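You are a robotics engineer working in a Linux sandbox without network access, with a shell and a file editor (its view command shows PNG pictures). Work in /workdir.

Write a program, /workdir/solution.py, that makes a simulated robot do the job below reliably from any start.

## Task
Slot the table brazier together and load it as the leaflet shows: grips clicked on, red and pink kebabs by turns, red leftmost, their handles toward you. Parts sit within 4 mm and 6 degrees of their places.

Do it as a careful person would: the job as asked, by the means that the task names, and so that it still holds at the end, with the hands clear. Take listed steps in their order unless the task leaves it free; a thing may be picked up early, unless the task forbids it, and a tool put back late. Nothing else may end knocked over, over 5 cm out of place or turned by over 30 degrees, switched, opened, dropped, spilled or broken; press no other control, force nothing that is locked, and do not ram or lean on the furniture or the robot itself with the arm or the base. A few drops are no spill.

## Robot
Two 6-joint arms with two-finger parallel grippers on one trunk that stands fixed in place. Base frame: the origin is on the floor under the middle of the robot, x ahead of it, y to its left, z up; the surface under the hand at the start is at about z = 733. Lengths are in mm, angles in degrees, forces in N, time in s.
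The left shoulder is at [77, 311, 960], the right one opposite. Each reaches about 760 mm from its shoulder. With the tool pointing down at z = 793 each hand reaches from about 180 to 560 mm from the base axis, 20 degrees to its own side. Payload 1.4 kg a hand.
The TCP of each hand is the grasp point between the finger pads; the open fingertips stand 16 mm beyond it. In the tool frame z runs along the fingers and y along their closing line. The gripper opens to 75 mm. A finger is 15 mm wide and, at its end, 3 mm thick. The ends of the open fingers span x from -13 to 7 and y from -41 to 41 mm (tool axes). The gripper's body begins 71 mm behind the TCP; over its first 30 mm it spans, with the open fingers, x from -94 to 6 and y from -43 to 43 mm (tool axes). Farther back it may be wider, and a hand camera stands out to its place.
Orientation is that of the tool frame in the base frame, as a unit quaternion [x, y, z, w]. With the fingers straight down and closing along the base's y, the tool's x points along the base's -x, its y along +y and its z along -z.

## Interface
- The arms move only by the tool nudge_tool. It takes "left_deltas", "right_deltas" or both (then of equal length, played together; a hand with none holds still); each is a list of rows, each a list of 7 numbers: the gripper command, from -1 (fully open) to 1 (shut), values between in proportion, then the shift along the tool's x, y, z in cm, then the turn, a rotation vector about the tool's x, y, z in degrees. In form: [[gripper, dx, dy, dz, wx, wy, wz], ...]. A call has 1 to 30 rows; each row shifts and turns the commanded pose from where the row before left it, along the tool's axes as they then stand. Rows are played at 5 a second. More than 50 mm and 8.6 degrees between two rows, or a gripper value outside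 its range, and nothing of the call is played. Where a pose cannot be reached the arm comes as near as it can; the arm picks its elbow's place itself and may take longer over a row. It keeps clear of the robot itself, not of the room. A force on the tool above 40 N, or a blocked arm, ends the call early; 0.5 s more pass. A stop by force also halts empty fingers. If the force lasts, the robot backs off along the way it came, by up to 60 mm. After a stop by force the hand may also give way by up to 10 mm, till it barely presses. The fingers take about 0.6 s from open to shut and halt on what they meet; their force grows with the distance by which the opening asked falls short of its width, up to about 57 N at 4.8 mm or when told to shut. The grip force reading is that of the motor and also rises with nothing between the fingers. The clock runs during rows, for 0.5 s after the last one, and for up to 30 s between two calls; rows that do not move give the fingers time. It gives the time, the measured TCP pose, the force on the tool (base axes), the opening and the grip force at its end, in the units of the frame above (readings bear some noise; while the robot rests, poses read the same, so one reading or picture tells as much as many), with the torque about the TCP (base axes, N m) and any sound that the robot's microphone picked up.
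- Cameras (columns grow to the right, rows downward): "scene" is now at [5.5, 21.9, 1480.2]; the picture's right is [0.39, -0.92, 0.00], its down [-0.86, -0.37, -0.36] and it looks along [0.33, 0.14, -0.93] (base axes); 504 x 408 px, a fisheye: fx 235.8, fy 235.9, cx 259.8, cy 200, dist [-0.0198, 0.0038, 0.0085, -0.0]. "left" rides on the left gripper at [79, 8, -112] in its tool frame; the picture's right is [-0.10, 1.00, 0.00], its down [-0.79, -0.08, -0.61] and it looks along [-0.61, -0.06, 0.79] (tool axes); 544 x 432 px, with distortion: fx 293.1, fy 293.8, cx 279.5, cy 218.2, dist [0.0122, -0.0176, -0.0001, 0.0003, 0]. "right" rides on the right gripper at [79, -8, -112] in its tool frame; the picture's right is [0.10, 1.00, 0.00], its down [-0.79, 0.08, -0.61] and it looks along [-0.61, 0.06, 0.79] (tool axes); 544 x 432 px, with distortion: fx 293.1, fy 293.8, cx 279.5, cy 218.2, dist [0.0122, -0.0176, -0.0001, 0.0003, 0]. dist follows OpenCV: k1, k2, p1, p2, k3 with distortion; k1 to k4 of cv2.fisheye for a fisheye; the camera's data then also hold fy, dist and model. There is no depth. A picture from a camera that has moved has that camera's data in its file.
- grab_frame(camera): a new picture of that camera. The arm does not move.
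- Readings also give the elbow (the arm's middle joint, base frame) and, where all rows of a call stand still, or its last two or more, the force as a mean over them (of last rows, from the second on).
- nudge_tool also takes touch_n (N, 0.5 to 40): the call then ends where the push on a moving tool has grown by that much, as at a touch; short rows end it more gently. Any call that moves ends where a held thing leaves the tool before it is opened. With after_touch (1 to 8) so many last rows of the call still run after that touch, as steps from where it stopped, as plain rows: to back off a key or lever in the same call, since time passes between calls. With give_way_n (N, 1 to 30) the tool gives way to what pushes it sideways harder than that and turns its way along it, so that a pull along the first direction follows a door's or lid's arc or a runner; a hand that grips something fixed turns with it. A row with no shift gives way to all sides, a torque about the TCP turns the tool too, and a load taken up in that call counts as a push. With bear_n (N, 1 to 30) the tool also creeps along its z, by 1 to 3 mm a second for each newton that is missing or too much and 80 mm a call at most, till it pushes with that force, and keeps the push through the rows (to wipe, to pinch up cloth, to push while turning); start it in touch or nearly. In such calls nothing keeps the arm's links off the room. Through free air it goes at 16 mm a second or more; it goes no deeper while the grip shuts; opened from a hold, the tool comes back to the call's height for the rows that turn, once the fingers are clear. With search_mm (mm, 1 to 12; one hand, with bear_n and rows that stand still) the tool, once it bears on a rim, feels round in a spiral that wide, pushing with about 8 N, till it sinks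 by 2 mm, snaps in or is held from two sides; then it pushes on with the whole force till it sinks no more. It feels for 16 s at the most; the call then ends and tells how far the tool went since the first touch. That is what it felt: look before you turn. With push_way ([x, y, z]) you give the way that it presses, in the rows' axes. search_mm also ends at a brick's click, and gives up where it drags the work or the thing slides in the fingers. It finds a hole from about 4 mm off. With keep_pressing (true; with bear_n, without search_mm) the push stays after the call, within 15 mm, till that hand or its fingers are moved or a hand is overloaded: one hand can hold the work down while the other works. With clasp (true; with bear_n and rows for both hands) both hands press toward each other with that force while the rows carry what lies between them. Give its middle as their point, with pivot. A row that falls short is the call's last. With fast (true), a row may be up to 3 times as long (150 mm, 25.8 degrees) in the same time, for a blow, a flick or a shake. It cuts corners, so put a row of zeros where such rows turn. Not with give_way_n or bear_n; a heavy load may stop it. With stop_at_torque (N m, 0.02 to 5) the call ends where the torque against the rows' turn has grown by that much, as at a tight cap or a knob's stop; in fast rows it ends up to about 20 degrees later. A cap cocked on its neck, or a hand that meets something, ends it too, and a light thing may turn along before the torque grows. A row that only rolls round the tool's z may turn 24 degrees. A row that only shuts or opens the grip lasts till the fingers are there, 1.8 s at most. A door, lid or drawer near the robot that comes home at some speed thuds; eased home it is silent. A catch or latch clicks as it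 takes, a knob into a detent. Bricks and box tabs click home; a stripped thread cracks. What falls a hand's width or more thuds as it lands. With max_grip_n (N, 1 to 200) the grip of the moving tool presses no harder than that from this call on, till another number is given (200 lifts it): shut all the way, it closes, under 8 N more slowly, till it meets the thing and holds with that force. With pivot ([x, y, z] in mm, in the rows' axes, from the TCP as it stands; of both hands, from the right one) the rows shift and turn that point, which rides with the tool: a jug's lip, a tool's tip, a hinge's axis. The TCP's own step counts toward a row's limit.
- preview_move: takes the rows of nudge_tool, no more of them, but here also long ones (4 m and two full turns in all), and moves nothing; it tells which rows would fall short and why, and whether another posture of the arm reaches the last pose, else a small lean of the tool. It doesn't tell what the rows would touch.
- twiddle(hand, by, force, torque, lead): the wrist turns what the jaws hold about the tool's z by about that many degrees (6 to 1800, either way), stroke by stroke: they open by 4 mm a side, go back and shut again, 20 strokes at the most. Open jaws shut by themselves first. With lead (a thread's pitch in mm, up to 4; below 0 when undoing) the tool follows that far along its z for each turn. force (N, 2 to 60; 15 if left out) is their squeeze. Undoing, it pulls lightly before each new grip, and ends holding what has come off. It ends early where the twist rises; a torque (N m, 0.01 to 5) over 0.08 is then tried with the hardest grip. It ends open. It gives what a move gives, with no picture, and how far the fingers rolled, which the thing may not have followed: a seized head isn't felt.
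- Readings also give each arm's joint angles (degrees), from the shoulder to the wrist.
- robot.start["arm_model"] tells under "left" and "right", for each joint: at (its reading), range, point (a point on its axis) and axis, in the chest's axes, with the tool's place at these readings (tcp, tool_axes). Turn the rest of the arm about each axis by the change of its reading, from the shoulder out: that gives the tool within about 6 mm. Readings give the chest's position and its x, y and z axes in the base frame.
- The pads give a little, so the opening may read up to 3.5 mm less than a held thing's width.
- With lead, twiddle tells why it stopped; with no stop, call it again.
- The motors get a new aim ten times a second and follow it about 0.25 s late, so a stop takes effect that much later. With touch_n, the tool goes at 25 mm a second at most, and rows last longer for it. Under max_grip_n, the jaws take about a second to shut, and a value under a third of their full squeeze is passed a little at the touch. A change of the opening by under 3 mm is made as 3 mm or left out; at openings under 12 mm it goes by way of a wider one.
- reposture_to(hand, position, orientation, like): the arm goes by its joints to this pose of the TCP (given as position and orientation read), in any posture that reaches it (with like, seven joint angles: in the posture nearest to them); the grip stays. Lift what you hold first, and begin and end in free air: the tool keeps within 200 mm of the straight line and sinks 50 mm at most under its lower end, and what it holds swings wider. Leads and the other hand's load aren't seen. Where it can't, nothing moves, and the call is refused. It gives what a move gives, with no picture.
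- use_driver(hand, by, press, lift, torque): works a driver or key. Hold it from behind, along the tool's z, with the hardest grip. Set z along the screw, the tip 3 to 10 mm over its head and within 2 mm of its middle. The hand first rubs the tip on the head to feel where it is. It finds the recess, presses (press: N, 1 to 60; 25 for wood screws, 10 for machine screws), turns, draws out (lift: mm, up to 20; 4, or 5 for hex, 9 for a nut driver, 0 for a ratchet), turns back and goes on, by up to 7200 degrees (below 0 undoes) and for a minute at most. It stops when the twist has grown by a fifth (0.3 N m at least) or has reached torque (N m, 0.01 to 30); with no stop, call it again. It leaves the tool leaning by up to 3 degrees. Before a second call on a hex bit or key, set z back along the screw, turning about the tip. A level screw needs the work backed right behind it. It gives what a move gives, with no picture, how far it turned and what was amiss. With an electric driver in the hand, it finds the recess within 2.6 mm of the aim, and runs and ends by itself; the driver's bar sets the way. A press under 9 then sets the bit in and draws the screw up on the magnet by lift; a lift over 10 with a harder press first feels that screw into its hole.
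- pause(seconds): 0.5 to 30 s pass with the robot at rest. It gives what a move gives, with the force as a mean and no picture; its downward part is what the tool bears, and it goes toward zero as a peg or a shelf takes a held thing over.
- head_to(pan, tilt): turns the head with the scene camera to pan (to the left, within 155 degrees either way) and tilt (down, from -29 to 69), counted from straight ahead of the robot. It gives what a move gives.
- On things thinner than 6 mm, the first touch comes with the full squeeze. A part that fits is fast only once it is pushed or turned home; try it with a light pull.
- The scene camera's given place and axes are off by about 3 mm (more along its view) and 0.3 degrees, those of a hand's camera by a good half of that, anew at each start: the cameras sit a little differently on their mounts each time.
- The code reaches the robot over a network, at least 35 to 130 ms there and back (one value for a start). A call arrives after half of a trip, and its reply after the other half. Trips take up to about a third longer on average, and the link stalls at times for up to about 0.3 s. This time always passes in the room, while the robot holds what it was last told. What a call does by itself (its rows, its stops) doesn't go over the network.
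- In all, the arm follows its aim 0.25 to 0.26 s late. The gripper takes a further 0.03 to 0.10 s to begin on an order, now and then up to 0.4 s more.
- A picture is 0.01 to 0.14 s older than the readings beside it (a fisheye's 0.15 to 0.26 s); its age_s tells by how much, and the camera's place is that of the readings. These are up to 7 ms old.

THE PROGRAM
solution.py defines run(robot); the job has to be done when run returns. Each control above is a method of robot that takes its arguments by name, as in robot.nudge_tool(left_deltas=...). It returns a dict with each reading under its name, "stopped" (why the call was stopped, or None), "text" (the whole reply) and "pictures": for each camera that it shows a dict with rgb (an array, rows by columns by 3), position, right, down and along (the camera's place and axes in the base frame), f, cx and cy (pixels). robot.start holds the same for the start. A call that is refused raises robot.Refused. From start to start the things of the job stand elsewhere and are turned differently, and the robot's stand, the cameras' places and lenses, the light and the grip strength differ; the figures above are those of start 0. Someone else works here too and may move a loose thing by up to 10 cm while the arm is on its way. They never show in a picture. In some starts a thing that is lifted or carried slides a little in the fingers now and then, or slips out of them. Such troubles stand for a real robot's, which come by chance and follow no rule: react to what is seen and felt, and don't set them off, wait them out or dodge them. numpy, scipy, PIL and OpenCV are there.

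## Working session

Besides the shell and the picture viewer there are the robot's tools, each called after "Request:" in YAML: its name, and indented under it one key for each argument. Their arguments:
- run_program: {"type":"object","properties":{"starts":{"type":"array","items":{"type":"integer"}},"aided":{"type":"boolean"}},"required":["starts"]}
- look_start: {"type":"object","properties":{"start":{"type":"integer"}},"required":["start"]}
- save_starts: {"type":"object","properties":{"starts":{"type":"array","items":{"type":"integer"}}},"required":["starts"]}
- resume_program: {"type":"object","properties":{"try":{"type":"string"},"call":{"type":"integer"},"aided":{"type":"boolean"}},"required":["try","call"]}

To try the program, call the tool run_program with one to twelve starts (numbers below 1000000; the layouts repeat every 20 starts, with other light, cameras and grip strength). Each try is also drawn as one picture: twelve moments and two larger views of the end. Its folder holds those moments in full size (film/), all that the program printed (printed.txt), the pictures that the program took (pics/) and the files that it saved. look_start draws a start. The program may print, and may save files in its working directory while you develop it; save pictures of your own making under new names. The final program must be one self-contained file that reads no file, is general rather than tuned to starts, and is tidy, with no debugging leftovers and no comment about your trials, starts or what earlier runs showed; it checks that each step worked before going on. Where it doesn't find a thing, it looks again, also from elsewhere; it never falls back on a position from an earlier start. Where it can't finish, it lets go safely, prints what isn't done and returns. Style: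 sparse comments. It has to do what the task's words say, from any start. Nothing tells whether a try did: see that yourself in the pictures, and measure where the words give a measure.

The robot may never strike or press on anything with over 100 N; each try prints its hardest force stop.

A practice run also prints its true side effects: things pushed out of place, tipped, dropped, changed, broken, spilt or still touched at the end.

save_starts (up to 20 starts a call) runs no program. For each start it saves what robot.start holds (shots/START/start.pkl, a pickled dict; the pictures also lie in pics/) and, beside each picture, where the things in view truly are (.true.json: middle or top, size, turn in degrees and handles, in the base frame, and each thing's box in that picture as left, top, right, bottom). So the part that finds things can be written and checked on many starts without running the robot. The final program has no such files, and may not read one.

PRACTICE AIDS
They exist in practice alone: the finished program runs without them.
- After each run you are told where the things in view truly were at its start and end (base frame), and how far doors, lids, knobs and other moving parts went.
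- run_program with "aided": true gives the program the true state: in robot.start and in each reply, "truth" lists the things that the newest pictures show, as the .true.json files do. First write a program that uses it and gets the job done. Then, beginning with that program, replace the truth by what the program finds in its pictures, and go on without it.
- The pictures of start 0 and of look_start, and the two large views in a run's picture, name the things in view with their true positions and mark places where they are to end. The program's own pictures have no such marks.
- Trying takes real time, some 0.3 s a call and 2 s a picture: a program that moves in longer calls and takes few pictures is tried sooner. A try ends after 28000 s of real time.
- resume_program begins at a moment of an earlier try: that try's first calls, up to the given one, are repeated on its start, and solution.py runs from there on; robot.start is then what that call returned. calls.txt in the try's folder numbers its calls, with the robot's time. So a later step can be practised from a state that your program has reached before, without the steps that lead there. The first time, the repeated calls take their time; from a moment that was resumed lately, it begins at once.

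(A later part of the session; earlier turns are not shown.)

```bash
cd /workdir; cat src/j_job.py
```

```text
from i_handling import *  # DEV


# ---------------------------------------------------------------- job

def stage(kind, spots, rise, entry, play, dip=0, hops=((0, 0),), halt=0, steps=(-3,), safe=4.5, turns=(0, 180),
          snap=False, on=None, rails=0):
    """One picture of the leaflet. The spots are in the frame of the base, whose x points to the robot's left.
    A part comes in from `rise` above its spot, meets its guides at `entry` and is within them `dip` lower; if it
    catches, it is tried a little aside, by each of the `hops`. It is aimed anew at the height `halt`, with the
    fingertips no lower than `rails` over the table, and goes on down by the heights in `steps`. It may be let go
    below `safe`, from where its weight takes it home, and is left with `play`."""
    return SimpleNamespace(**locals())


def notches(xs):
    return [shift(x, 0, FLOOR + SIDE_RISE + NOTCH + 1) @ turn("z", -90) for x in xs]


AROUND = ((0, 0), (0, 1.5), (0, -1.5), (2, 0), (-2, 0))
ACROSS = [(0, y) for y in (0, 0.7, -0.7, 1.4, -1.4, 0, 2.1, -2.1)]
STAGES = [
    stage("end_plate", [shift(x, 0, FLOOR) @ turn("z", 90) for x in (END_X, -END_X)], 55, 20,
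          (0.6, 0.5, 0.6, 1, 0.2, 0.3), 10, AROUND, safe=9),
    stage("side_plate", [shift(0, y, FLOOR + SIDE_RISE) for y in (SIDE_Y, -SIDE_Y)], 96, 65,
          (0.7, 0.7, 0.6, 1, 0.2, 0.3), 10, AROUND, 42, (24, 10, -3), 18),
    stage("grate", [shift(0, 0, FLOOR + LEDGE)], 100, 70, (9, 9, 0.6, 0.2, 0.2, 9), 10, halt=7),
    stage("briquette", [shift(x, 0, FLOOR + LEDGE + 18.8) for x in (68, -68)], 90, 12, (9, 9, 0.7, 2, 0.5, 9),
          halt=2, steps=(), safe=14, rails=FLOOR + LEDGE + 15),
    stage("grip", [shift(x, 0, FLOOR + TAB_TOP - 16) @ turn("z", 90) for x in (END_X, -END_X)], 50, 16,
          (1, 0.5, 1, 1, 1, 1), 5, ACROSS, safe=9.5, snap=True, on="end_plate"),
    stage("red_kebab", notches(NOTCHES[::-2]), 45, 8, (9, 1, 0.7, 3, 0.5, 0.7), steps=(-1.5,), turns=(0,)),
    stage("pink_kebab", notches(NOTCHES[-2::-2]), 45, 8, (9, 1, 0.7, 3, 0.5, 0.7), steps=(-1.5,), turns=(0,))]
# A skewer that is on edge is let go at a slant, from where it tips flat.
SLANTS = [shift(0, 1.6 * side, 5) @ turn("x", 21 * side) for side in (1, -1)]
PARTS = [stage.kind for stage in STAGES]
PASSING, GIVE_UP = 6.0, 7
SMALL = ("briquette", "grip")
MOVABLE = SMALL + ("grate",)
TROUBLES = (Setback, ArithmeticError, LookupError, ValueError)


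def by_air(kind, g):
    """Whether a thing held in this grasp goes straight to the other hand, rather than by way of the table."""
    return "plate" in kind or g.style == "ends"


def reach_cost(belief, bases):
    """How awkward the hardest seats are for each pose of the base, by grasps in which their parts can come."""
    bases, total = bases @ turn("z", 180 * (heading(bases) < 0)), 0
    for stage, spot in ((STAGES[1], 1), (STAGES[2], 0), (STAGES[5], 0), (STAGES[6], 0)):
        choices, names, best = grasps(stage.kind), belief.named(stage.kind), 8
        plain = choices.cost == 0
        for hand, angle in itertools.product(HANDS, stage.turns):
            usable = np.full(plain.sum(), stage.kind == "side_plate" or not names)
            for name in names:
                picks = grasps_at(hand, stage.kind, belief.pose(name))[plain]
                usable |= np.isfinite(rate(belief, hand, name, belief.pose(name), picks, 0, 4, 3.5))
            tools = (bases @ stage.spots[spot] @ turn("z", angle))[:, None] @ choices.pose[plain][usable]
            costs = awkwardness(belief, hand, tools, shift(z=stage.rise) @ tools, 4) + (hand == "right") * (spot == 1)
            best = np.minimum(best, costs.min(1, initial=8))
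        total = total + best ** 3
    return np.cbrt(total)


def floor_room(belief, names, poses, points):
    """For each pose, the least distance of its points from the footprints of the named things."""
    free = np.uint8(relief(belief, names) == 0)
    signed = cv2.distanceTransform(free, cv2.DIST_L2, 5) - cv2.distanceTransform(1 - free, cv2.DIST_L2, 5)
    return 2 * in_parts(lambda part: sample(signed, cells(carry(part, points))).min(1), poses)


def rim_room(belief, names, bases):
    """Room between the named things and the rim of the base, for each of its poses."""
    ring = np.array(rounded(150, 102.5, 10))
    rim = np.vstack([np.linspace(a, b, int(norm(a - b) / 14) + 1, False) for a, b in zip(ring, np.roll(ring, 1, 0))])
    return floor_room(belief, names, bases, np.c_[rim, np.zeros(len(rim))])


def plan_slide(belief, leeway):
    """Poses that slide the base past its neighbours till it lies across, with all its seats in reach.
    Parts that are easily moved may be in the way, at a price."""
    start, loose = belief.pose("base"), belief.named(*MOVABLE)
    askew = abs(wrap(heading(start) - 90, 180))
    if askew < 15.5 and reach_cost(belief, start[None])[0] < 2.8 + leeway:
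        return []
    axes = span(120, 8), span(128, 8), span(110 if askew > 40 else 20 + 5 * round(askew / 5), 5)
    dx, dy, angle = grid(*axes)
    poses = shift(dx, dy) @ start @ turn("z", angle)
    room = rim_room(belief, set(belief.things) - {"base", *loose}, poses)
    crowding = np.minimum(np.exp((14 - room) / 5), 1e4)
    spacing = np.array([rim_room(belief, [name], poses) for name in loose]).reshape(-1, len(poses))
    large = np.array([name == "grate" for name in loose])
    hindrance = crowding + (5 + 5 * large) @ ramp(spacing, 18, 8)
    index = np.arange(len(poses)).reshape([len(axis) for axis in axes])
    edges = []
    for step in list(itertools.product((-1, 0, 1), repeat=3))[14:]:
        a, b = (index[tuple(slice(max(s * k, 0), n + min(s * k, 0)) for k, n in zip(step, index.shape))].ravel()
                for s in (1, -1))
        edges.append((norm(np.array(step) * (8, 8, 12)) * (1 + (hindrance[a] + hindrance[b]) / 4), a, b))
    weight, a, b = np.concatenate(edges, 1)
    graph = coo_matrix((weight, (a.astype(int), b.astype(int))), (len(poses),) * 2)
    cost, before = dijkstra(graph, False, len(poses) // 2, return_predecessors=True)
    askew = np.abs(wrap(heading(poses) - 90, 180))
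    hemmed = (120 + 200 * large) @ ramp(spacing + 12 * large[:, None], 32, 20)
    cost += np.where(askew < 14, 60 * crowding + hemmed + 2 * askew, np.inf)
    cost += 5 * np.maximum(np.abs(poses[:, 0, 3] - 485) - 20, 0)
    goals = np.r_[np.argsort(cost)[:400], np.argsort(cost + 1e4 * (poses[:, 0, 3] > 495))[:400]]
    route = [goals[np.argmin(cost[goals] + 20 * np.maximum(reach_cost(belief, poses[goals]), 2) ** 3)]]
    while before[route[-1]] >= 0:
        route.append(before[route[-1]])
    note("slide", poses[route[0]][:2, 3], heading(poses[route[0]]), room[route[::-1]].round(), reach_cost(belief, poses[route[:1]]))  # DEV
    return list(poses[route[-2::-1]])


def blockers(belief, route):
    """The parts that the base would brush on its route, or hem in at the end."""
    rooms = {name: rim_room(belief, [name], np.array(route)) for name in belief.named(*MOVABLE) * bool(route)}
    return [name for name, room in rooms.items() if room.min() < 8 or room[-1] < 20 * (name != "grate")]


def cheapest(choices, costs, name):
    """The hand and grasp with the least cost, given a row of costs for each hand."""
    costs = np.add(costs, choices.cost)
    if not np.isfinite(costs.min()):
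        raise Setback(f"no hold on {name}")
    k, best = np.unravel_index(costs.argmin(), costs.shape)
    return HANDS[k], choices[best]


class Job(Handler):
    """Works through the leaflet."""

    def __init__(self, robot):
        super().__init__(robot)
        self.setbacks, self.slides, self.route, self.relayed = 0, 0, [], []

    def slide_base(self, route):
        """Pinches the rim of the base and slides it along the first part of the route."""
        B, choices, route = self.belief, grasps("base"), route[:9]
        costs = np.array([[rate(B, hand, "base", T, choices) for T in [B.pose("base")] + route]
                          for hand in HANDS]).max(1)
        move = to_vector(inv(B.pose("base")) @ route[-1])
        push = unit(np.r_[move[:2], 130 * move[5] * DEG])
        costs += np.abs(130 * push[2] - choices.pose[:, 0, 3] * push[1] + choices.pose[:, 1, 3] * push[0]) / 50
        if not np.isfinite(costs.min()) and len(route) > 1:
            return self.slide_base(route[:len(route) // 2])
        hand, g = cheapest(choices, costs, "base")
        self.seize(hand, "base", g)
        local = inv(B.pose("base")) @ B.pose(hand)
        try:
            for T in route:
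                if self.glide(hand, T @ local, 45):
                    raise Setback("the base is stuck")
            self.settle(hand, T @ local, 1.5, 5)
            note("slid", to_vector(inv(T) @ B.pose("base")), self.trim[hand])  # DEV
        finally:
            self.let_go(hand, "base")
            T = B.pose("base")
            B.put("base", "base", shift(*T[:2, 3], TABLE) @ turn("z", heading(T)), [5, 5, 0.4, 0.1, 0.1, 2.5])
        self.glide(hand, shift(z=60) @ B.pose(hand))
        self.confirm("base", hand, "scene")

    def places(self, stage):
        """The ways in which a part may sit in the first free spot of a stage."""
        facing = turn("z", 0 if heading(self.belief.pose("base")) > 0 else 180)
        taken = {place.spot: name for name, place in self.placed.items()}
        slants = SLANTS if stage.kind in map(KINDS.get, self.belief.on_edge - set(self.placed)) else [np.eye(4)]
        for k, spot in enumerate(stage.spots):
            if (stage.kind, k) not in taken:
                on = taken.get((stage.on, k), "base")
                pose = (facing if on == "base" else inv(self.placed[on].pose) @ facing) @ spot
                return [SimpleNamespace(stage=stage, on=on, pose=pose @ turn("z", angle), spot=(stage.kind, k),
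                                        slant=slant) for angle in stage.turns for slant in slants]
        return []

    def strays(self):
        """The parts that lie loose on or in the brazier."""
        B = self.belief
        loose = [name for name in B.named(*PARTS) if name not in self.placed and B.things[name].parent not in HANDS]
        points = {name: carry(B.relative(name, "base")[0], B.shape(name).skin) for name in loose}
        return [name for name in loose if (np.abs(points[name][:, :2]) < (140, 92)).all(1).any()]

    def is_free(self, place):
        path = shift(z=np.arange(0, place.stage.rise, 5)) @ self.belief.pose(place.on) @ place.pose
        return distance_to(self.belief, self.strays(), carry(path, SHAPES[place.stage.kind].skin), 5).min() > 4

    def seat_costs(self, hand, name, places, choices, **limits):
        B, costs = self.belief, np.full((len(places), len(choices)), np.inf)
        usable = np.isin(choices.style, ("flat", "edge"))
        held = choices[usable]
        held.pose = held.held
        for row, place in zip(costs, places * int(usable.any())):
            T = shift(z=9 * bool(place.stage.rails)) @ B.pose(place.on) @ place.pose @ place.slant
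            row[usable] = rate(B, hand, name, T, held, place.stage.rise, **limits)
            if len(place.stage.hops) > 1:
                # Pushed by a hand that leans much, a part locks in its guides.
                row[usable] += (tilt(T @ held.pose) / 39) ** 10
        return costs

    def onward_costs(self, name, places):
        """For each hand and grasp: the cost of seating the thing, and of doing so or else passing it on."""
        choices, onward = grasps(KINDS[name]), {}
        direct = {hand: self.seat_costs(hand, name, places, choices).min(0) for hand in HANDS}
        for hand in HANDS:
            theirs, costs = direct[OTHER[hand]], direct[hand].copy()
            theirs = np.where(theirs <= np.sort(theirs)[5], theirs, np.inf)
            for k in np.flatnonzero((choices.style == "flat") & (costs > 2 * PASSING)):
                g = choices[k]
                taken = taking_costs(hand, g, inv(g.held), choices, theirs) if by_air(KINDS[name], g) else theirs
                costs[k] = min(costs[k], 2 * PASSING + min(taken.min(), theirs.min() + 15))
            onward[hand] = costs + choices.cost
        return direct, onward

    def pick_costs(self, hand, name, T):
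        """The grasps on a thing at T, and their costs. After setbacks, tighter ones count and chance has a say."""
        choices = grasps_at(hand, self.belief.things[name].kind, T)
        gaps = [gap(pose, choices.pose) for side, thing, pose in self.missed if (side, thing) == (hand, name)]
        misses = sum((far < 10) & (angle < 12) for far, angle in gaps)
        chance = self.rng.uniform(0, 0.7 * self.setbacks, len(choices)) + 3 * misses ** 2
        chance[straddles(self.belief, self.belief.named("tray", "base"), T @ choices.pose, choices.opening)] = np.inf
        margin = max(2.5 - 0.7 * self.setbacks, 0.3)
        return choices, rate(self.belief, hand, name, T, choices, 0, margin, 2 * margin - 3) + choices.cost + chance

    def choose(self, names, places):
        """The hand, thing and grasp that begin the easiest way to one of the places."""
        B, options, kind = self.belief, [], places[0].stage.kind
        direct, onward = self.onward_costs(names[0], places)
        for name, hand in itertools.product(names, HANDS):
            choices, first = self.pick_costs(hand, name, B.pose(name))
            first += burden(B, name, names)
            options += [(cost + seat, True, hand, name, g) for cost, seat, g in zip(first, direct[hand], choices)]
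            options += [(cost + PASSING * (1 if by_air(kind, g) else 4), not by_air(kind, g), hand, name, g)
                        for cost, g in zip(first, choices)]
        best, choice = np.inf, None
        for cost, final, hand, name, g in sorted(options, key=lambda option: option[0]):
            if not final and cost + onward[OTHER[hand]].min() < best:
                cost += taking_costs(hand, g, inv(g.held), grasps(kind), onward[OTHER[hand]]).min()
            elif not final:
                continue
            if cost < best:
                best, choice = cost, (hand, name, g)
        if choice is None:
            raise Setback(f"no way to take a {kind} to its place")
        note("choose", choice[:2], choice[2].style, to_vector(choice[2].pose), round(best, 1))  # DEV
        return choice

    def actual_grasp(self, hand, name):
        grasp = np.array([self.grasp[hand]], GRASP).view(np.recarray)
        grasp.held[0] = inv(self.belief.relative(name, hand)[0])
        return grasp

    def free_spots(self, hand, name, worth=lambda poses: 0):
        """Poses on free parts of the table in which the hand can leave the thing, the best first.
        A thing that has swung round in the fingers may have to be left at a slant."""
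        return next(filter(None, (self.spots_at(hand, name, slant, worth) for slant in (0, 18, -18, 36, -36))), [])

    def spots_at(self, hand, name, slant, worth):
        B, shape, g = self.belief, self.belief.shape(name), self.actual_grasp(hand, name)[0]
        rest = (np.eye(4) if g.style == "flat" else self.origin[name]) @ g.held @ turn("y", slant) @ inv(g.held)
        rest = shift(*-carry(rest, [shape.middle])[0]) @ rest
        low, high = B.fence + (230, -250)
        x, y, angle = self.rng.uniform((B.front, low, 0), (560, high, 360), (20000, 3)).T
        poses = grounded(shape, shift(x, y) @ turn("z", angle) @ rest)
        skin = shape.skin[::len(shape.skin) // 60 + 1]
        room = floor_room(B, set(B.things) - {name}, poses, skin)
        poses, room = poses[room > 12], room[room > 12]
        points = carry(poses, skin)
        free = ((points[..., :2] > (B.front + 12, low)) & (points[..., 1:2] < high)).all((1, 2))
        for T in self.route:
            swept = inside(SHAPES["base"], carry(inv(T), points[free] * (1, 1, 0) + (TABLE + 6) * UP)).min(1)
            free[free] = swept > (28 if KINDS[name] in SMALL else 14)
        poses, room = poses[free], room[free]
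        costs = awkwardness(B, hand, poses @ g.held, shift(z=60) @ poses @ g.held)
        costs += (KINDS[name] in SMALL) * np.maximum(32 - room, 0) / 5
        poses, costs = poses[np.isfinite(costs)][:1200], costs[np.isfinite(costs)][:1200]
        if not len(poses):
            return []
        costs += worth(poses) + np.abs(poses[:, 1, 3]) / 150 + self.rng.uniform(0, 1, len(costs))
        roomy = (T for T in poses[np.argsort(costs)[:250]]
                 if clearance(B, hand, T @ g.held, g.opening, (name, OTHER[hand]), {}, sink=20) > 9)
        return list(itertools.islice(roomy, 30))

    def relay(self, hand, name, places):
        """Sets the thing down where either hand can take it anew and reach its place."""
        B, shape = self.belief, self.belief.shape(name)
        direct, onward = self.onward_costs(name, places)
        for h, (k, g) in itertools.product(HANDS, enumerate(grasps(KINDS[name]))):
            if by_air(KINDS[name], g):
                direct[h][k] = PASSING + taking_costs(h, g, inv(g.held), grasps(KINDS[name]), onward[OTHER[h]]).min()
            direct[h][k] = min(direct[h][k], 40)

        def worth(poses):
            rests, best = np.array([settled(shape, T) for T in poses]), 99
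            for h in HANDS:
                choices = grasps_at(h, KINDS[name], rests[0])
                usable = np.isfinite(choices.cost)
                tools = rests[:, None] @ choices.pose[usable]
                costs = awkwardness(B, h, tools, shift(z=50) @ tools) + (choices.cost + direct[h])[usable]
                best = np.minimum(best, costs.min(1))
            return best

        spots = self.free_spots(hand, name, worth)
        costs = [min((self.pick_costs(h, name, settled(shape, T))[1] + direct[h]).min() for h in HANDS) for T in spots]
        if not np.isfinite(costs).any():
            raise Setback(f"no spot to leave {name} for another grasp")
        note("relay", to_vector(spots[np.argmin(costs)]), np.round(costs[:8], 1), min(costs))  # DEV
        self.lower(hand, name, spots[np.argmin(costs + np.arange(len(costs)) / 20)])

    def carry_on(self, hand, name, due):
        """Seats the held thing or, if this grasp can't or its place is not ready for it, passes it on."""
        kind = KINDS[name]
        places = self.places(next(stage for stage in STAGES if stage.kind == kind))
        costs = self.seat_costs(hand, name, places, self.actual_grasp(hand, name), least=0, tightest=-3)[:, 0]
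        note("put", name, hand, places[0].spot, costs.round(1))  # DEV
        ready = kind == due.kind and self.is_free(places[0])
        if ready and costs.min() > 1.5 * PASSING and by_air(kind, self.grasp[hand]):
            meeting = self.meeting(hand, name, grasps(kind), self.onward_costs(name, places)[1][OTHER[hand]])
            if meeting:
                return self.hand_over(hand, name, *meeting)
            self.setbacks += 1
        if ready and np.isfinite(costs.min()):
            return self.put(hand, name, places[costs.argmin()])
        self.relayed.append(name)
        self.setbacks += self.relayed.count(name) > 3
        if "plate" in kind:
            return self.lower(hand, name, self.origin[name])
        return self.relay(hand, name, places)

    def clear_away(self, name):
        """Picks up a thing that is in the way."""
        if KINDS[name] == "grip" and name not in self.inspected:
            self.inspect(name)
        T = self.belief.pose(name)
        options = [(cost, hand, g) for hand in HANDS for g, cost in zip(*self.pick_costs(hand, name, T))]
        cost, hand, g = min(options, key=lambda option: option[0])
        if not np.isfinite(cost):
            raise Setback(f"no way to move {name} aside")
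        self.pick(hand, name, g)

    def at_hand(self, kind):
        """The parts of a kind that are still to be placed and whose poses are known well."""
        return [name for name in self.belief.named(kind) if name not in self.placed
                and (kind != "end_plate" or name in self.inspected)]

    def fetch(self, places):
        """Picks up a part for the places; what lies loose in the brazier comes first."""
        kind = places[0].stage.kind
        for name in self.strays():
            if KINDS[name] != kind:
                return self.clear_away(name)
        if not self.at_hand(kind):
            for name in set(self.belief.named(kind)) - set(self.placed):
                self.forget(name)
            self.search(kind)
        if not self.at_hand(kind):
            raise Setback(f"no {kind} found")
        for name in sorted(set(self.at_hand(kind)) - self.inspected) * (kind == "grip"):
            self.inspect(name)
        names = self.at_hand(kind)
        urgent = [name for name in names if name in self.strays() or name in self.belief.on_edge]
        self.pick(*self.choose(urgent or names, places))

    def straighten(self, name):
        """Takes a skewer that reaches too far or not far enough lightly by its handle, and sets that right."""
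        B, place, choices = self.belief, self.placed[name], grasps("red_kebab")
        choices.force = 4
        choices.cost[choices.style != "flat"] = np.inf
        hand, g = cheapest(choices, [rate(B, hand, name, B.pose(name), choices) for hand in HANDS], name)
        self.seize(hand, name, g)
        try:
            self.slide_along(hand, name, place, 0.8)
        finally:
            self.let_go(hand, name, "base")
            B.loosen(name, [1.5] * 6)
            B.constrain(name, place.on, place.pose, place.stage.play)
        self.glide(hand, shift(z=45) @ B.pose(hand))
        self.confirm(name, hand, "scene")
        note("straightened", self.misfit(name, place))  # DEV

    def sits(self, name, overhang=0):
        if name not in self.placed or name not in self.belief.things or name in self.belief.on_edge:
            return False
        misfit = np.maximum(np.abs(self.misfit(name, self.placed[name])) - lengthwise(name, overhang), 0)
        return norm(misfit[:3]) < 3.2 and norm(misfit[3:]) < 5

    def reconsider(self, name):
        """Settles by pictures from two sides whether a part is off its place or only seemed to be."""
        B, place, shots = self.belief, self.placed[name], []
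        B.loosen(name, [2] * 6, shift(*centre(B, name)))
        B.loosen(name, lengthwise(name, 4))
        for _ in range(2):
            self.glance(carry(B.pose(name), B.shape(name).corners), shots, (230, 330))
        seated = copy.deepcopy(B)
        seated.on_edge.discard(name)
        seated.put(name, KINDS[name], B.relative(place.on, "base")[0] @ place.pose, [0.6] * 6, "base")
        seated.loosen(name, lengthwise(name, 5))
        trials = [(recall(seated, shots, name) + 0.04, seated), (max(recall(B, shots, name), 0.6), B)]
        note("reconsider", name, [round(t[0], 2) for t in trials], self.misfit(name, place))  # DEV
        adopt_best(B, trials)

    def reopen(self):
        """Counts the parts that do not sit in their places as not placed."""
        for name in list(self.placed):
            if name in self.belief.things and not self.sits(name):
                self.reconsider(name)
            if not self.sits(name, 18):
                print(f"{name} does not sit right")
                del self.placed[name]

    def check(self):
        """Looks the finished brazier over from two sides, and from more till all the skewers have been measured."""
        B, shots, names = self.belief, [], self.belief.named("grip", "red_kebab", "pink_kebab")
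        for name in self.placed:
            B.loosen(name, [0.7] * 6, shift(*centre(B, name)))
            B.loosen(name, lengthwise(name, 5))
        for k in range(5):
            unsure = [name for name in names if k < 2 or B.spread(name, "base")[0] > 1]
            points = [carry(B.pose(name), B.shape(name).corners) for name in unsure]
            if unsure and self.glance(np.vstack(points), shots, (280, 380)):
                for name in unsure:
                    found = track(B, self.view, name, self.slack(name))
                    note("check", name, round(found.seen), round(found.quality, 2), self.misfit(name, self.placed[name]), B.spread(name, "base")[:1])  # DEV
                    if found.seen > 15 and found.quality < 0.4:
                        raise Lost(name)
        self.reopen()

    def step(self):
        """Makes the next move. Returns whether the job is done."""
        B = self.belief
        if "base" not in B.things or not self.calibrated:
            self.search(*COUNTS)
            return False
        self.reopen()
        holding = [(hand, name) for hand in HANDS for name in B.held(hand)]
        if not holding:
            self.route = [] if self.placed else plan_slide(B, 1.0 * self.slides)
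        due, astray = next(filter(self.places, STAGES), None), [name for name in self.placed if not self.sits(name)]
        if holding:
            self.carry_on(*holding[0], due)
        elif blockers(B, self.route):
            self.clear_away(blockers(B, self.route)[0])
        elif self.route:
            self.slides += 1
            self.slide_base(self.route)
        elif astray:
            self.straighten(astray[0])
        elif due:
            self.fetch(self.places(due))
        else:
            self.check()
            return all(map(self.sits, self.placed)) and not any(map(self.places, STAGES))
        return False

    def back_off(self):
        """Ends all pressing and lifts low hands clear."""
        B = self.belief
        for hand in HANDS:
            self.trim[hand] = np.zeros(6)
            if B.pressing[hand]:
                self.bear(hand, 0.0)
            if not B.held(hand) and not self.asked[hand]:
                self.jaws(hand, B.opening[hand] + 16)
            if B.pose(hand)[2, 3] < TALLEST or clearance(B, hand, B.pose(hand), ignore=[OTHER[hand]]) < 10:
                rising = shift(z=[50, 35, 20, 0]) @ B.pose(hand)
                self.glide(hand, rising[np.argmax(B.solve(hand, rising)[1] > 0)], 50)

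    def recover(self, setback):
        """Looks at everything anew, and more closely at a thing that fell or was lost from sight."""
        B, name, shots = self.belief, getattr(setback, "name", None), []
        self.back_off()
        dropped = sorted(set(self.fallen) - set(self.placed))
        self.search()
        for other in dropped:
            self.find_fallen(other)
        if name not in B.things:
            return
        if KINDS[name] == "grip":
            self.inspected.discard(name)
        parent = B.things[name].parent
        if parent in HANDS:
            self.find_in_hand(name, self.picture(parent))
            return self.confirm(name, "scene", parent)
        for _ in range(2):
            if self.glance(carry(B.pose(name), B.shape(name).corners), shots, (250, 350)):
                found = track(B, self.view, name, ([10, 10, 6, 6, 6, 8], shift(*centre(B, name))))
                if shows(found) and found.quality > 0.65:
                    return
        if name != "base":
            self.give_up_on(name)
            self.find_fallen(name)
        elif not self.placed:
            self.forget(name)

    def set_down(self, hand, name):
        """Leaves the held thing on a free spot, or else on whatever lies right below it."""
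        B, spots = self.belief, self.free_spots(hand, name)[:3]
        spots.insert(0 if "plate" in name else 3, self.origin[name])
        for T in spots:
            with contextlib.suppress(*TROUBLES):
                if B.held(hand):
                    self.lower(hand, name, T)
        if B.held(hand):
            drops = shift(z=-np.arange(0, 400, 2.0))
            points = carry(drops @ B.pose(name), B.shape(name).skin)
            room = np.minimum(distance_to(B, set(B.things) - {name}, points, 5), points[..., 2] - TABLE).min(1)
            self.glide(hand, drops[np.argmax(room < 1)] @ B.pose(hand), 40, contact=True)
            self.let_go(hand, name)
            self.glide(hand, shift(z=60) @ B.pose(hand))

    def retire(self):
        """Sets down whatever is still held and takes the hands away."""
        for hand in HANDS:
            with contextlib.suppress(*TROUBLES):
                self.back_off()
            for name in self.belief.held(hand):
                with contextlib.suppress(*TROUBLES):
                    self.set_down(hand, name)
            with contextlib.suppress(*TROUBLES):
                self.park(hand)

    def work(self):
        setback, furthest, moves = None, 0, 0
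        while self.setbacks <= GIVE_UP and moves < 45:
            try:
                if setback:
                    self.recover(setback)
                setback = None
                if self.step():
                    break
            except TROUBLES as trouble:
                note(__import__("traceback").format_exc())  # DEV
                print(f"setback: {trouble}")
                setback, self.setbacks = trouble, self.setbacks + 1
            moves += 1
            if len(self.placed) > furthest:
                furthest, self.setbacks, moves = len(self.placed), 0, 0
        self.retire()
        left = [name for name, kind in KINDS.items() if kind in PARTS and not self.sits(name)]
        print("not done: " + ", ".join(left) if left else "the brazier is assembled and loaded")


def run(robot):
    Job(robot).work()
```

```bash
cd /workdir/dev; python3 lg.py 082 519 533 -p | cut -c1-260; cat ../src/i_handling.py
```

```text
  [520] L p1:30/92/0.4 r2:22/91/0.3 r3:26/93/0.6 E1:14/90/0.5
  reconsider pink_kebab1 [(0.8), (0.78)] [-7.1 -0.3 0.4 2.8 0.2 -0.1]
  [523] L r1:22/79/0.4 p2:23/77/1.3 S1:45/87/1.4 p1*:23/100/0.4
  at grasp [-0.5 0.8 -0.4]
  closed 14.4 [0.8 -0.1 -0.7 0.2 0.1 -0.2]
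  along [-7.6 -0.4 0. 0.5 0.1 -0.1]
  along [-2.4 0.8 1. 0.6 0.1 0.2]
  along [-0.1 0.5 1.2 0.6 0.1 0.3]
  [532] L r1:24/86/2.0 p2:25/83/1.0 S1:52/84/1.0 p1*:27/79/1.1
  straightened [-0.5 0.7 0.2 0.5 0.1 -0.4]
CK 532 p1 clock 918 t=708 M185
  choose ('right', 'pink_kebab3') edge [-48.4 0. 6.7 0. 132. 0. ] 6.8
from h_grasps import *  # DEV


# ---------------------------------------------------------------- handling

def hidden(found):
    return found.seen <= 5


def shows(found):
    return found.ok and not hidden(found)


def lengthwise(name, sigma):
    """The doubt about how far a skewer reaches; none for other things."""
    return [sigma * ("kebab" in name), 0, 0, 0, 0, 0]


class Handler(Finder):
    """Picks things up, passes them from hand to hand and puts them down."""

    def __init__(self, robot):
        super().__init__(robot)
        self.grasp, self.placed, self.missed = {}, {}, []

    def slack(self, name):
        hand = self.belief.things[name].parent
        if hand not in HANDS:
            return super().slack(name)
        rock = 0.3 if self.grasp[hand].style == "flat" and "plate" in name else 1.5
        return [4, 0.5, 4, rock, 8, rock], self.belief.pose(hand)

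    def play(self, hand, commands, **options):
        """Also notices when a part has slipped out of the fingers."""
        B, stopped = self.belief, super().play(hand, commands, **options)
        if stopped and B.held(hand):
            self.take(self.robot.pause(seconds=1.5))
        for holder, name in [(holder, name) for holder in HANDS for name in B.held(holder) if name != "base"]:
            if B.opening[holder] < max(1, self.grasp[holder].width - 8):
                self.give_up_on(name)
                self.relax(holder)
                raise Setback(f"{name} has slipped out of the fingers")
        return stopped

    def observe(self, camera, focus=(), extra=3):
        """A hand that holds a skewer by the meat looks along it, so its picture doesn't tell how far it reaches."""
        B, fits = self.belief, super().observe(camera, focus, extra)
        for name in B.held(camera):
            g = self.grasp[camera]
            if "kebab" in name and g.style == "edge":
                pinched = shift(*g.held[:3, 3])
                B.loosen(name, lengthwise(name, 20))
                B.constrain(name, camera, inv(g.held) @ pinched, [4, 99, 99, 99, 99, 99], pinched)
        return fits

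    def confirm(self, name, *cameras):
        """Makes sure by the first camera that shows it well that the thing is where it is believed to be."""
        if not any(shows(self.observe(camera, [name])[name]) for camera in cameras):
            raise Lost(name)

    def find_in_hand(self, name, view, least=0.5):
        """Finds a held thing that may have slid or swung round between the fingers. Returns whether it did."""
        B, trials = self.belief, [(least, self.belief)]
        tool, shots = B.pose(B.things[name].parent), [SimpleNamespace(view=view, joints=B.joints)]
        for angle, drop in [*itertools.product(span(75, 15), [0]), *itertools.product(span(15, 15), [18, 36])]:
            trial = copy.deepcopy(B)
            trial.things[name].local = shift(*-drop * tool[2, :3] * (1, 0, 1)) @ turn("y", angle) @ B.things[name].local
            trial.loosen(name, [8, 1, 8, 3, 12, 3], tool)
            trials.append((recall(trial, shots, name) - abs(angle) / 700, trial))
            note("swung", angle, drop, round(trials[-1][0], 2), to_vector(trial.relative(name, B.things[name].parent, self.grasp[B.things[name].parent].held)[0]))  # DEV
        return adopt_best(B, trials) > least

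    def close_on(self, hand, name, g):
        B = self.belief
        width = self.jaws(hand, 0, g.force)
        note("closed", width, to_vector(B.relative(name, hand, g.pose)[0]))  # DEV
        if not max(g.width - 6, 1) < width < g.width + (13 if g.style == "skew" else 4):
            self.jaws(hand, g.opening, g.force)
            return False
        B.attach(name, hand)
        self.grasp[hand] = g
        if g.style == "skew":
            B.put(name, KINDS[name], inv(g.held), [0.01] * 6, hand)
            B.loosen(name, [3, 0.5, 2.5, 3, 4, 1], B.pose(hand))
        else:
            B.things[name].local = B.things[name].local @ g.pose @ inv(g.held)
            B.loosen(name, [0.7, 4, 0.7, 4, 1, 4], B.pose(hand))
            B.constrain(name, hand, np.eye(4), [99, 0.3, 99, 3 if g.style == "edge" else 0.4, 99, 0.6], g.held)
        return True

    def let_go(self, hand, name, parent=None, resting=True):
        self.belief.attach(name, parent)
        if resting:
            self.relax(hand)
        self.jaws(hand, self.grasp[hand].opening, self.grasp[hand].force)
        self.trim[hand] = np.zeros(6)

    def seize(self, hand, name, g):
        """Looks at the thing from above, goes down and shuts the fingers on it."""
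        B = self.belief

        def over(height, depth=-g.run):
            return shift(z=height) @ B.pose(name) @ g.pose @ shift(z=depth)

        high = max(headroom(B, name, B.pose(name), over(0)), 20)
        self.missed.append((hand, name, g.pose))
        self.park(OTHER[hand])
        self.jaws(hand, g.opening)
        for _ in range(3):
            self.go(hand, over(high))
            found = self.observe(hand, [name])[name]
            if hidden(found):
                found = self.observe("scene", [name])[name]
            if not (found.ok or hidden(found)):
                raise Lost(name)
            if gap(B.pose(hand), over(high))[0] < 8:
                break
        self.settle(hand, over(high), 2)
        self.glide(hand, over(0), 70)
        if gap(B.pose(hand), over(0))[0] < 7:
            self.settle(hand, over(0), 1.5)
            self.glide(hand, over(0, g.push), 40, contact=True)
        note("at grasp", self.lag(hand))  # DEV
        if gap(B.pose(hand), over(0, 0))[0] > 6 + g.push or not self.close_on(hand, name, g):
            self.glide(hand, over(max((B.pose(hand) - over(0))[2, 3], 0)))
            self.glide(hand, over(high))
            raise Setback(f"missed {name}")
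        self.missed.pop()

    def pick(self, hand, name, g):
        B = self.belief
        self.seize(hand, name, g)
        T, self.origin[name] = B.pose(hand), B.pose(name)
        self.fallen.pop(name, None)
        if self.glide(hand, shift(z=max(headroom(B, name, B.pose(name), T), g.lift)) @ T, 50):
            raise Setback(f"{name} did not come along")
        self.confirm(name, hand, "scene")
        if KINDS[name] in ON_EDGE:
            settle_blade(B, [SimpleNamespace(view=self.view, joints=B.joints)], name, 0.1)
        note("in hand", B.opening[hand], to_vector(B.relative(name, hand, g.held)[0]), B.on_edge or "")  # DEV

    def meeting(self, giver, name, choices, costs):
        """A pose in the air at which the other hand can take the thing, and its grasp there; or None."""
        B, taker = self.belief, OTHER[giver]
        local = B.relative(name, giver)[0]
        costs = taking_costs(giver, self.grasp[giver], local, choices, costs)
        usable = [k for k in np.argsort(costs)[:24] if np.isfinite(costs[k])]
        joints = self.rng.uniform((-70, 0, 0, -20, -70, -110), (10, 0, 0, 100, 70, 110), (1500, 6))
        tools = forward(giver, joints * (SIDE[giver], 1, 1, 1, 1, 1))
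        tools[:, :3, 3] = self.rng.uniform((320, -90, 920), (470, 130, 1030), (len(tools), 3))
        spare = B.solve(giver, tools @ shift(z=-40))[1]
        spare = np.minimum(spare, B.solve(giver, tools)[1])
        tools, spare = tools[spare > 8], spare[spare > 8]
        taking = tools[:, None] @ local @ choices.pose[usable]
        theirs = np.minimum(B.solve(taker, taking)[1], B.solve(taker, taking @ shift(z=-55))[1])
        spare = np.minimum(spare[:, None], theirs)
        cost = np.where(spare > 8, 40 / spare, np.inf) + costs[usable]
        cost += 1.5 * (tools[:, None, 2, 2] + taking[..., 2, 2])
        before = dict(B.joints)
        try:
            for i, k in zip(*np.unravel_index(np.argsort(cost, None)[:80], cost.shape)):
                g = choices[usable[k]]
                B.joints[giver] = B.solve(giver, tools[i])[0]
                both = np.array([taking[i, k], taking[i, k] @ shift(z=-55)])
                if (np.isfinite(cost[i, k]) and clearance(B, giver, tools[i], ignore=[taker]) > 25
                        and clearance(B, taker, both, g.opening, [name, giver]).min() > 25
                        and clearance(B, taker, both, g.opening, [name]).min() > 6):
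                    return tools[i], g
        finally:
            B.joints.update(before)
        return None

    def hand_over(self, giver, name, T, g):
        B, taker = self.belief, OTHER[giver]

        def before(distance):
            return B.pose(name) @ g.pose @ shift(z=-distance)

        self.park(taker)
        self.go(giver, T)
        self.confirm(name, giver, "scene")
        self.jaws(taker, g.opening)
        self.go(taker, before(55))
        self.confirm(name, taker, giver)
        self.glide(taker, before(42), 60, within=2)
        self.observe(taker, [name])
        self.settle(taker, before(42), 2)
        self.glide(taker, before(0), 50, contact=True)
        note("taking", self.lag(taker))  # DEV
        if not self.close_on(taker, name, g):
            self.glide(taker, B.pose(taker) @ shift(z=-55))
            raise Setback(f"missed {name}")
        self.follow(taker, [B.joints[taker]], contact=True)
        self.relax(giver)
        self.jaws(giver, self.grasp[giver].opening)
        self.glide(giver, B.pose(giver) @ shift(z=-40))
        self.park(giver)
        self.confirm(name, taker, "scene")

    def press(self, hand):
        """Pushes straight down, harder and harder, till a snap has been heard."""
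        for force in (6, 12, 18, 24, 29, 33):
            if "snap" in self.heard or self.bear(hand, force):
                break
        if self.belief.pressing[hand]:
            self.bear(hand, 0.0)
        return "snap" in self.heard

    def bear(self, hand, force):
        self.belief.pressing[hand] = force
        note("press", force, to_vector(self.belief.pose(hand)), self.lag(hand), self.reply[hand + "_wrist_force"])  # DEV
        return self.follow(hand, [self.aim[hand]], contact=True)

    def lower(self, hand, name, T):
        """Sets the held thing down at T, outside the brazier."""
        B = self.belief

        def over(height):
            return shift(z=height) @ T @ inv(B.relative(name, hand)[0])

        self.park(OTHER[hand])
        self.go(hand, over(50))
        self.observe(hand, [name])
        self.glide(hand, over(10), 60, within=2)
        self.glide(hand, over(-1), 40, contact=True)
        if (B.pose(name) - T)[2, 3] > 4:
            raise Setback(f"{name} does not reach the table")
        self.let_go(hand, name)
        enter(B, name, B.things[name].kind, settled(B.shape(name), T), 3)
        self.glide(hand, shift(z=60) @ B.pose(hand))
        self.confirm(name, hand, "scene")

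    def misfit(self, name, place):
        return to_vector(inv(place.pose) @ self.belief.relative(name, place.on)[0])

    def slide_along(self, hand, name, place, within):
        """Shifts the held skewer in its notches till it reaches as far as it should."""
        B = self.belief
        for _ in range(3):
            excess = self.misfit(name, place)[0]
            note("along", self.misfit(name, place))  # DEV
            if abs(excess) > within:
                back = shift(*-0.8 * excess * B.pose(name)[:3, 0])
                self.glide(hand, back @ B.true_tool(hand, self.aim[hand]), 30, contact=True)

    def compare(self, name, other, cameras):
        """Measures where the held thing is against another, in pictures from several sides."""
        views, fits = [], []
        for camera in cameras:
            found = self.observe(camera, [name, other])
            part = found[name]
            if views and camera in HANDS and part.seen > 20 and part.quality < 0.66:
                if self.find_in_hand(name, self.view, max(part.quality, 0.5)):
                    part.moved = part.ok = True
                if not part.ok:
                    raise Lost(name)
            # Whatever seems to have moved has to agree with the earlier pictures as well.
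            for view in views * (part.moved or found[other].moved):
                fit(self.belief, view, [name])
                fit(self.belief, view, [other])
                self.explain(view)
            fits.append(part)
            views.append(self.view)
        if not any(map(shows, fits)):
            raise Lost(name)

    def put(self, hand, name, place):
        """Lowers the held thing into its place and lets go."""
        B, helper, stage = self.belief, OTHER[hand], place.stage
        focus = [name, place.on]

        def over(height, aside=(0, 0)):
            seat = B.pose(place.on) @ place.pose @ shift(*aside) @ place.slant
            return shift(z=height) @ seat @ inv(B.relative(name, hand)[0])

        def dips(aside):
            self.glide(hand, over(stage.entry + 4, aside), 40, within=0.6)
            self.glide(hand, over(stage.entry - stage.dip, aside), 25, contact=True)
            note("dip", aside, self.misfit(name, place), self.lag(hand))  # DEV
            return self.misfit(name, place)[2] < stage.entry - 0.6 * stage.dip

        self.park(helper)
        self.go(hand, over(stage.rise))
        if place.on != "base":
            B.loosen(place.on, [0.2, 0.2, 0.2, 0.7, 0.1, 0.1])
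        support = self.observe(hand, focus)[place.on]
        if support.seen > 8 and not support.ok:
            self.confirm("base", "scene")
        self.settle(hand, over(stage.rise), 3)
        B.loosen(name, [1, 0.2, 1, 0.2, 1, 0.2], B.pose(hand))
        mouth = carry(B.pose(place.on) @ place.pose, [(B.shape(name).middle[0], 0, stage.entry)])
        H = B.relative(name, place.on)[1]
        posted = any(self.aim_camera(helper, mouth, focus, H, (190, far), margin)
                     for far, margin in ((320, 45), (380, 45), (380, 34)))
        cameras, trim = [hand, helper if posted else "scene"], self.trim[hand]
        if stage.kind == "side_plate":
            # The hand's own camera sees it only from its edge, and would not show how it has slid.
            self.compare(name, place.on, cameras)
        for _ in range(3):
            self.trim[hand] = trim
            self.glide(hand, over(stage.entry + 8), 60, within=2)
            note("blind", self.misfit(name, place))  # DEV
            self.compare(name, place.on, cameras)
            note("mouth", self.misfit(name, place), B.spread(name, place.on))  # DEV
            self.heard = ""
            if not stage.dip:
                self.settle(hand, over(stage.entry + 8), 0.8)
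            elif not any(map(dips, stage.hops)):
                continue
            if place.on != "base":
                # The support rocks in its sockets; the part takes it along to where it stands upright.
                B.put(place.on, KINDS[place.on], self.placed[place.on].pose, [0.5] * 6, "base")
            halt = max(stage.halt, stage.rails - lowest(hand, over(0)[None], np.array([40.0]))[0])
            if stage.halt:
                self.glide(hand, over(halt), 40)
                self.observe(hand, [name])
                note("halt", halt, self.misfit(name, place))  # DEV
                self.settle(hand, over(halt), 0.8)
                note("halt", self.misfit(name, place))  # DEV
            for height in stage.steps:
                self.glide(hand, over(height), 40, contact=True)
                if self.misfit(name, place)[2] > height + 7:
                    break
            if stage.kind == "end_plate":
                # It would go down beside its sockets just as well.
                self.observe(hand, focus)
            if "kebab" in name:
                self.slide_along(hand, name, place, 1.5)
            _, beside, short = self.misfit(name, place)[:3] - place.slant[:3, 3]
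            note("down", self.misfit(name, place), self.lag(hand))  # DEV
            home = short < stage.safe and abs(beside) < stage.play[1] + 4
            if "snap" in self.heard or home and (not stage.snap or self.press(hand)):
                break
        else:
            self.glide(hand, over(stage.rise))
            raise Setback(f"{name} does not go in")
        self.let_go(hand, name, "base", bool(stage.steps))
        self.placed[name] = place
        B.things[name].local = B.things[name].local @ inv(place.slant)
        sinking = [1, 1, 2 + max(short, 0), 2, 2, 1]
        B.loosen(name, np.add(sinking, lengthwise(name, 2)))
        B.constrain(name, place.on, place.pose, stage.play)
        rise = max(headroom(B, name, B.pose(name), B.pose(hand)) + 10, stage.rise / 2)
        aside = 1.3 * (B.pose(name) @ place.slant)[:2, 2] * rise
        self.glide(hand, shift(*aside, rise) @ B.pose(hand), 70)
        found = self.observe(cameras[-1], [name])[name]
        if found.seen > 25 and not found.ok:
            B.loosen(name, sinking)
            raise Lost(name)
        if not shows(found):
            self.confirm(name, hand, "scene")
        note("placed", self.misfit(name, place))  # DEV
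```

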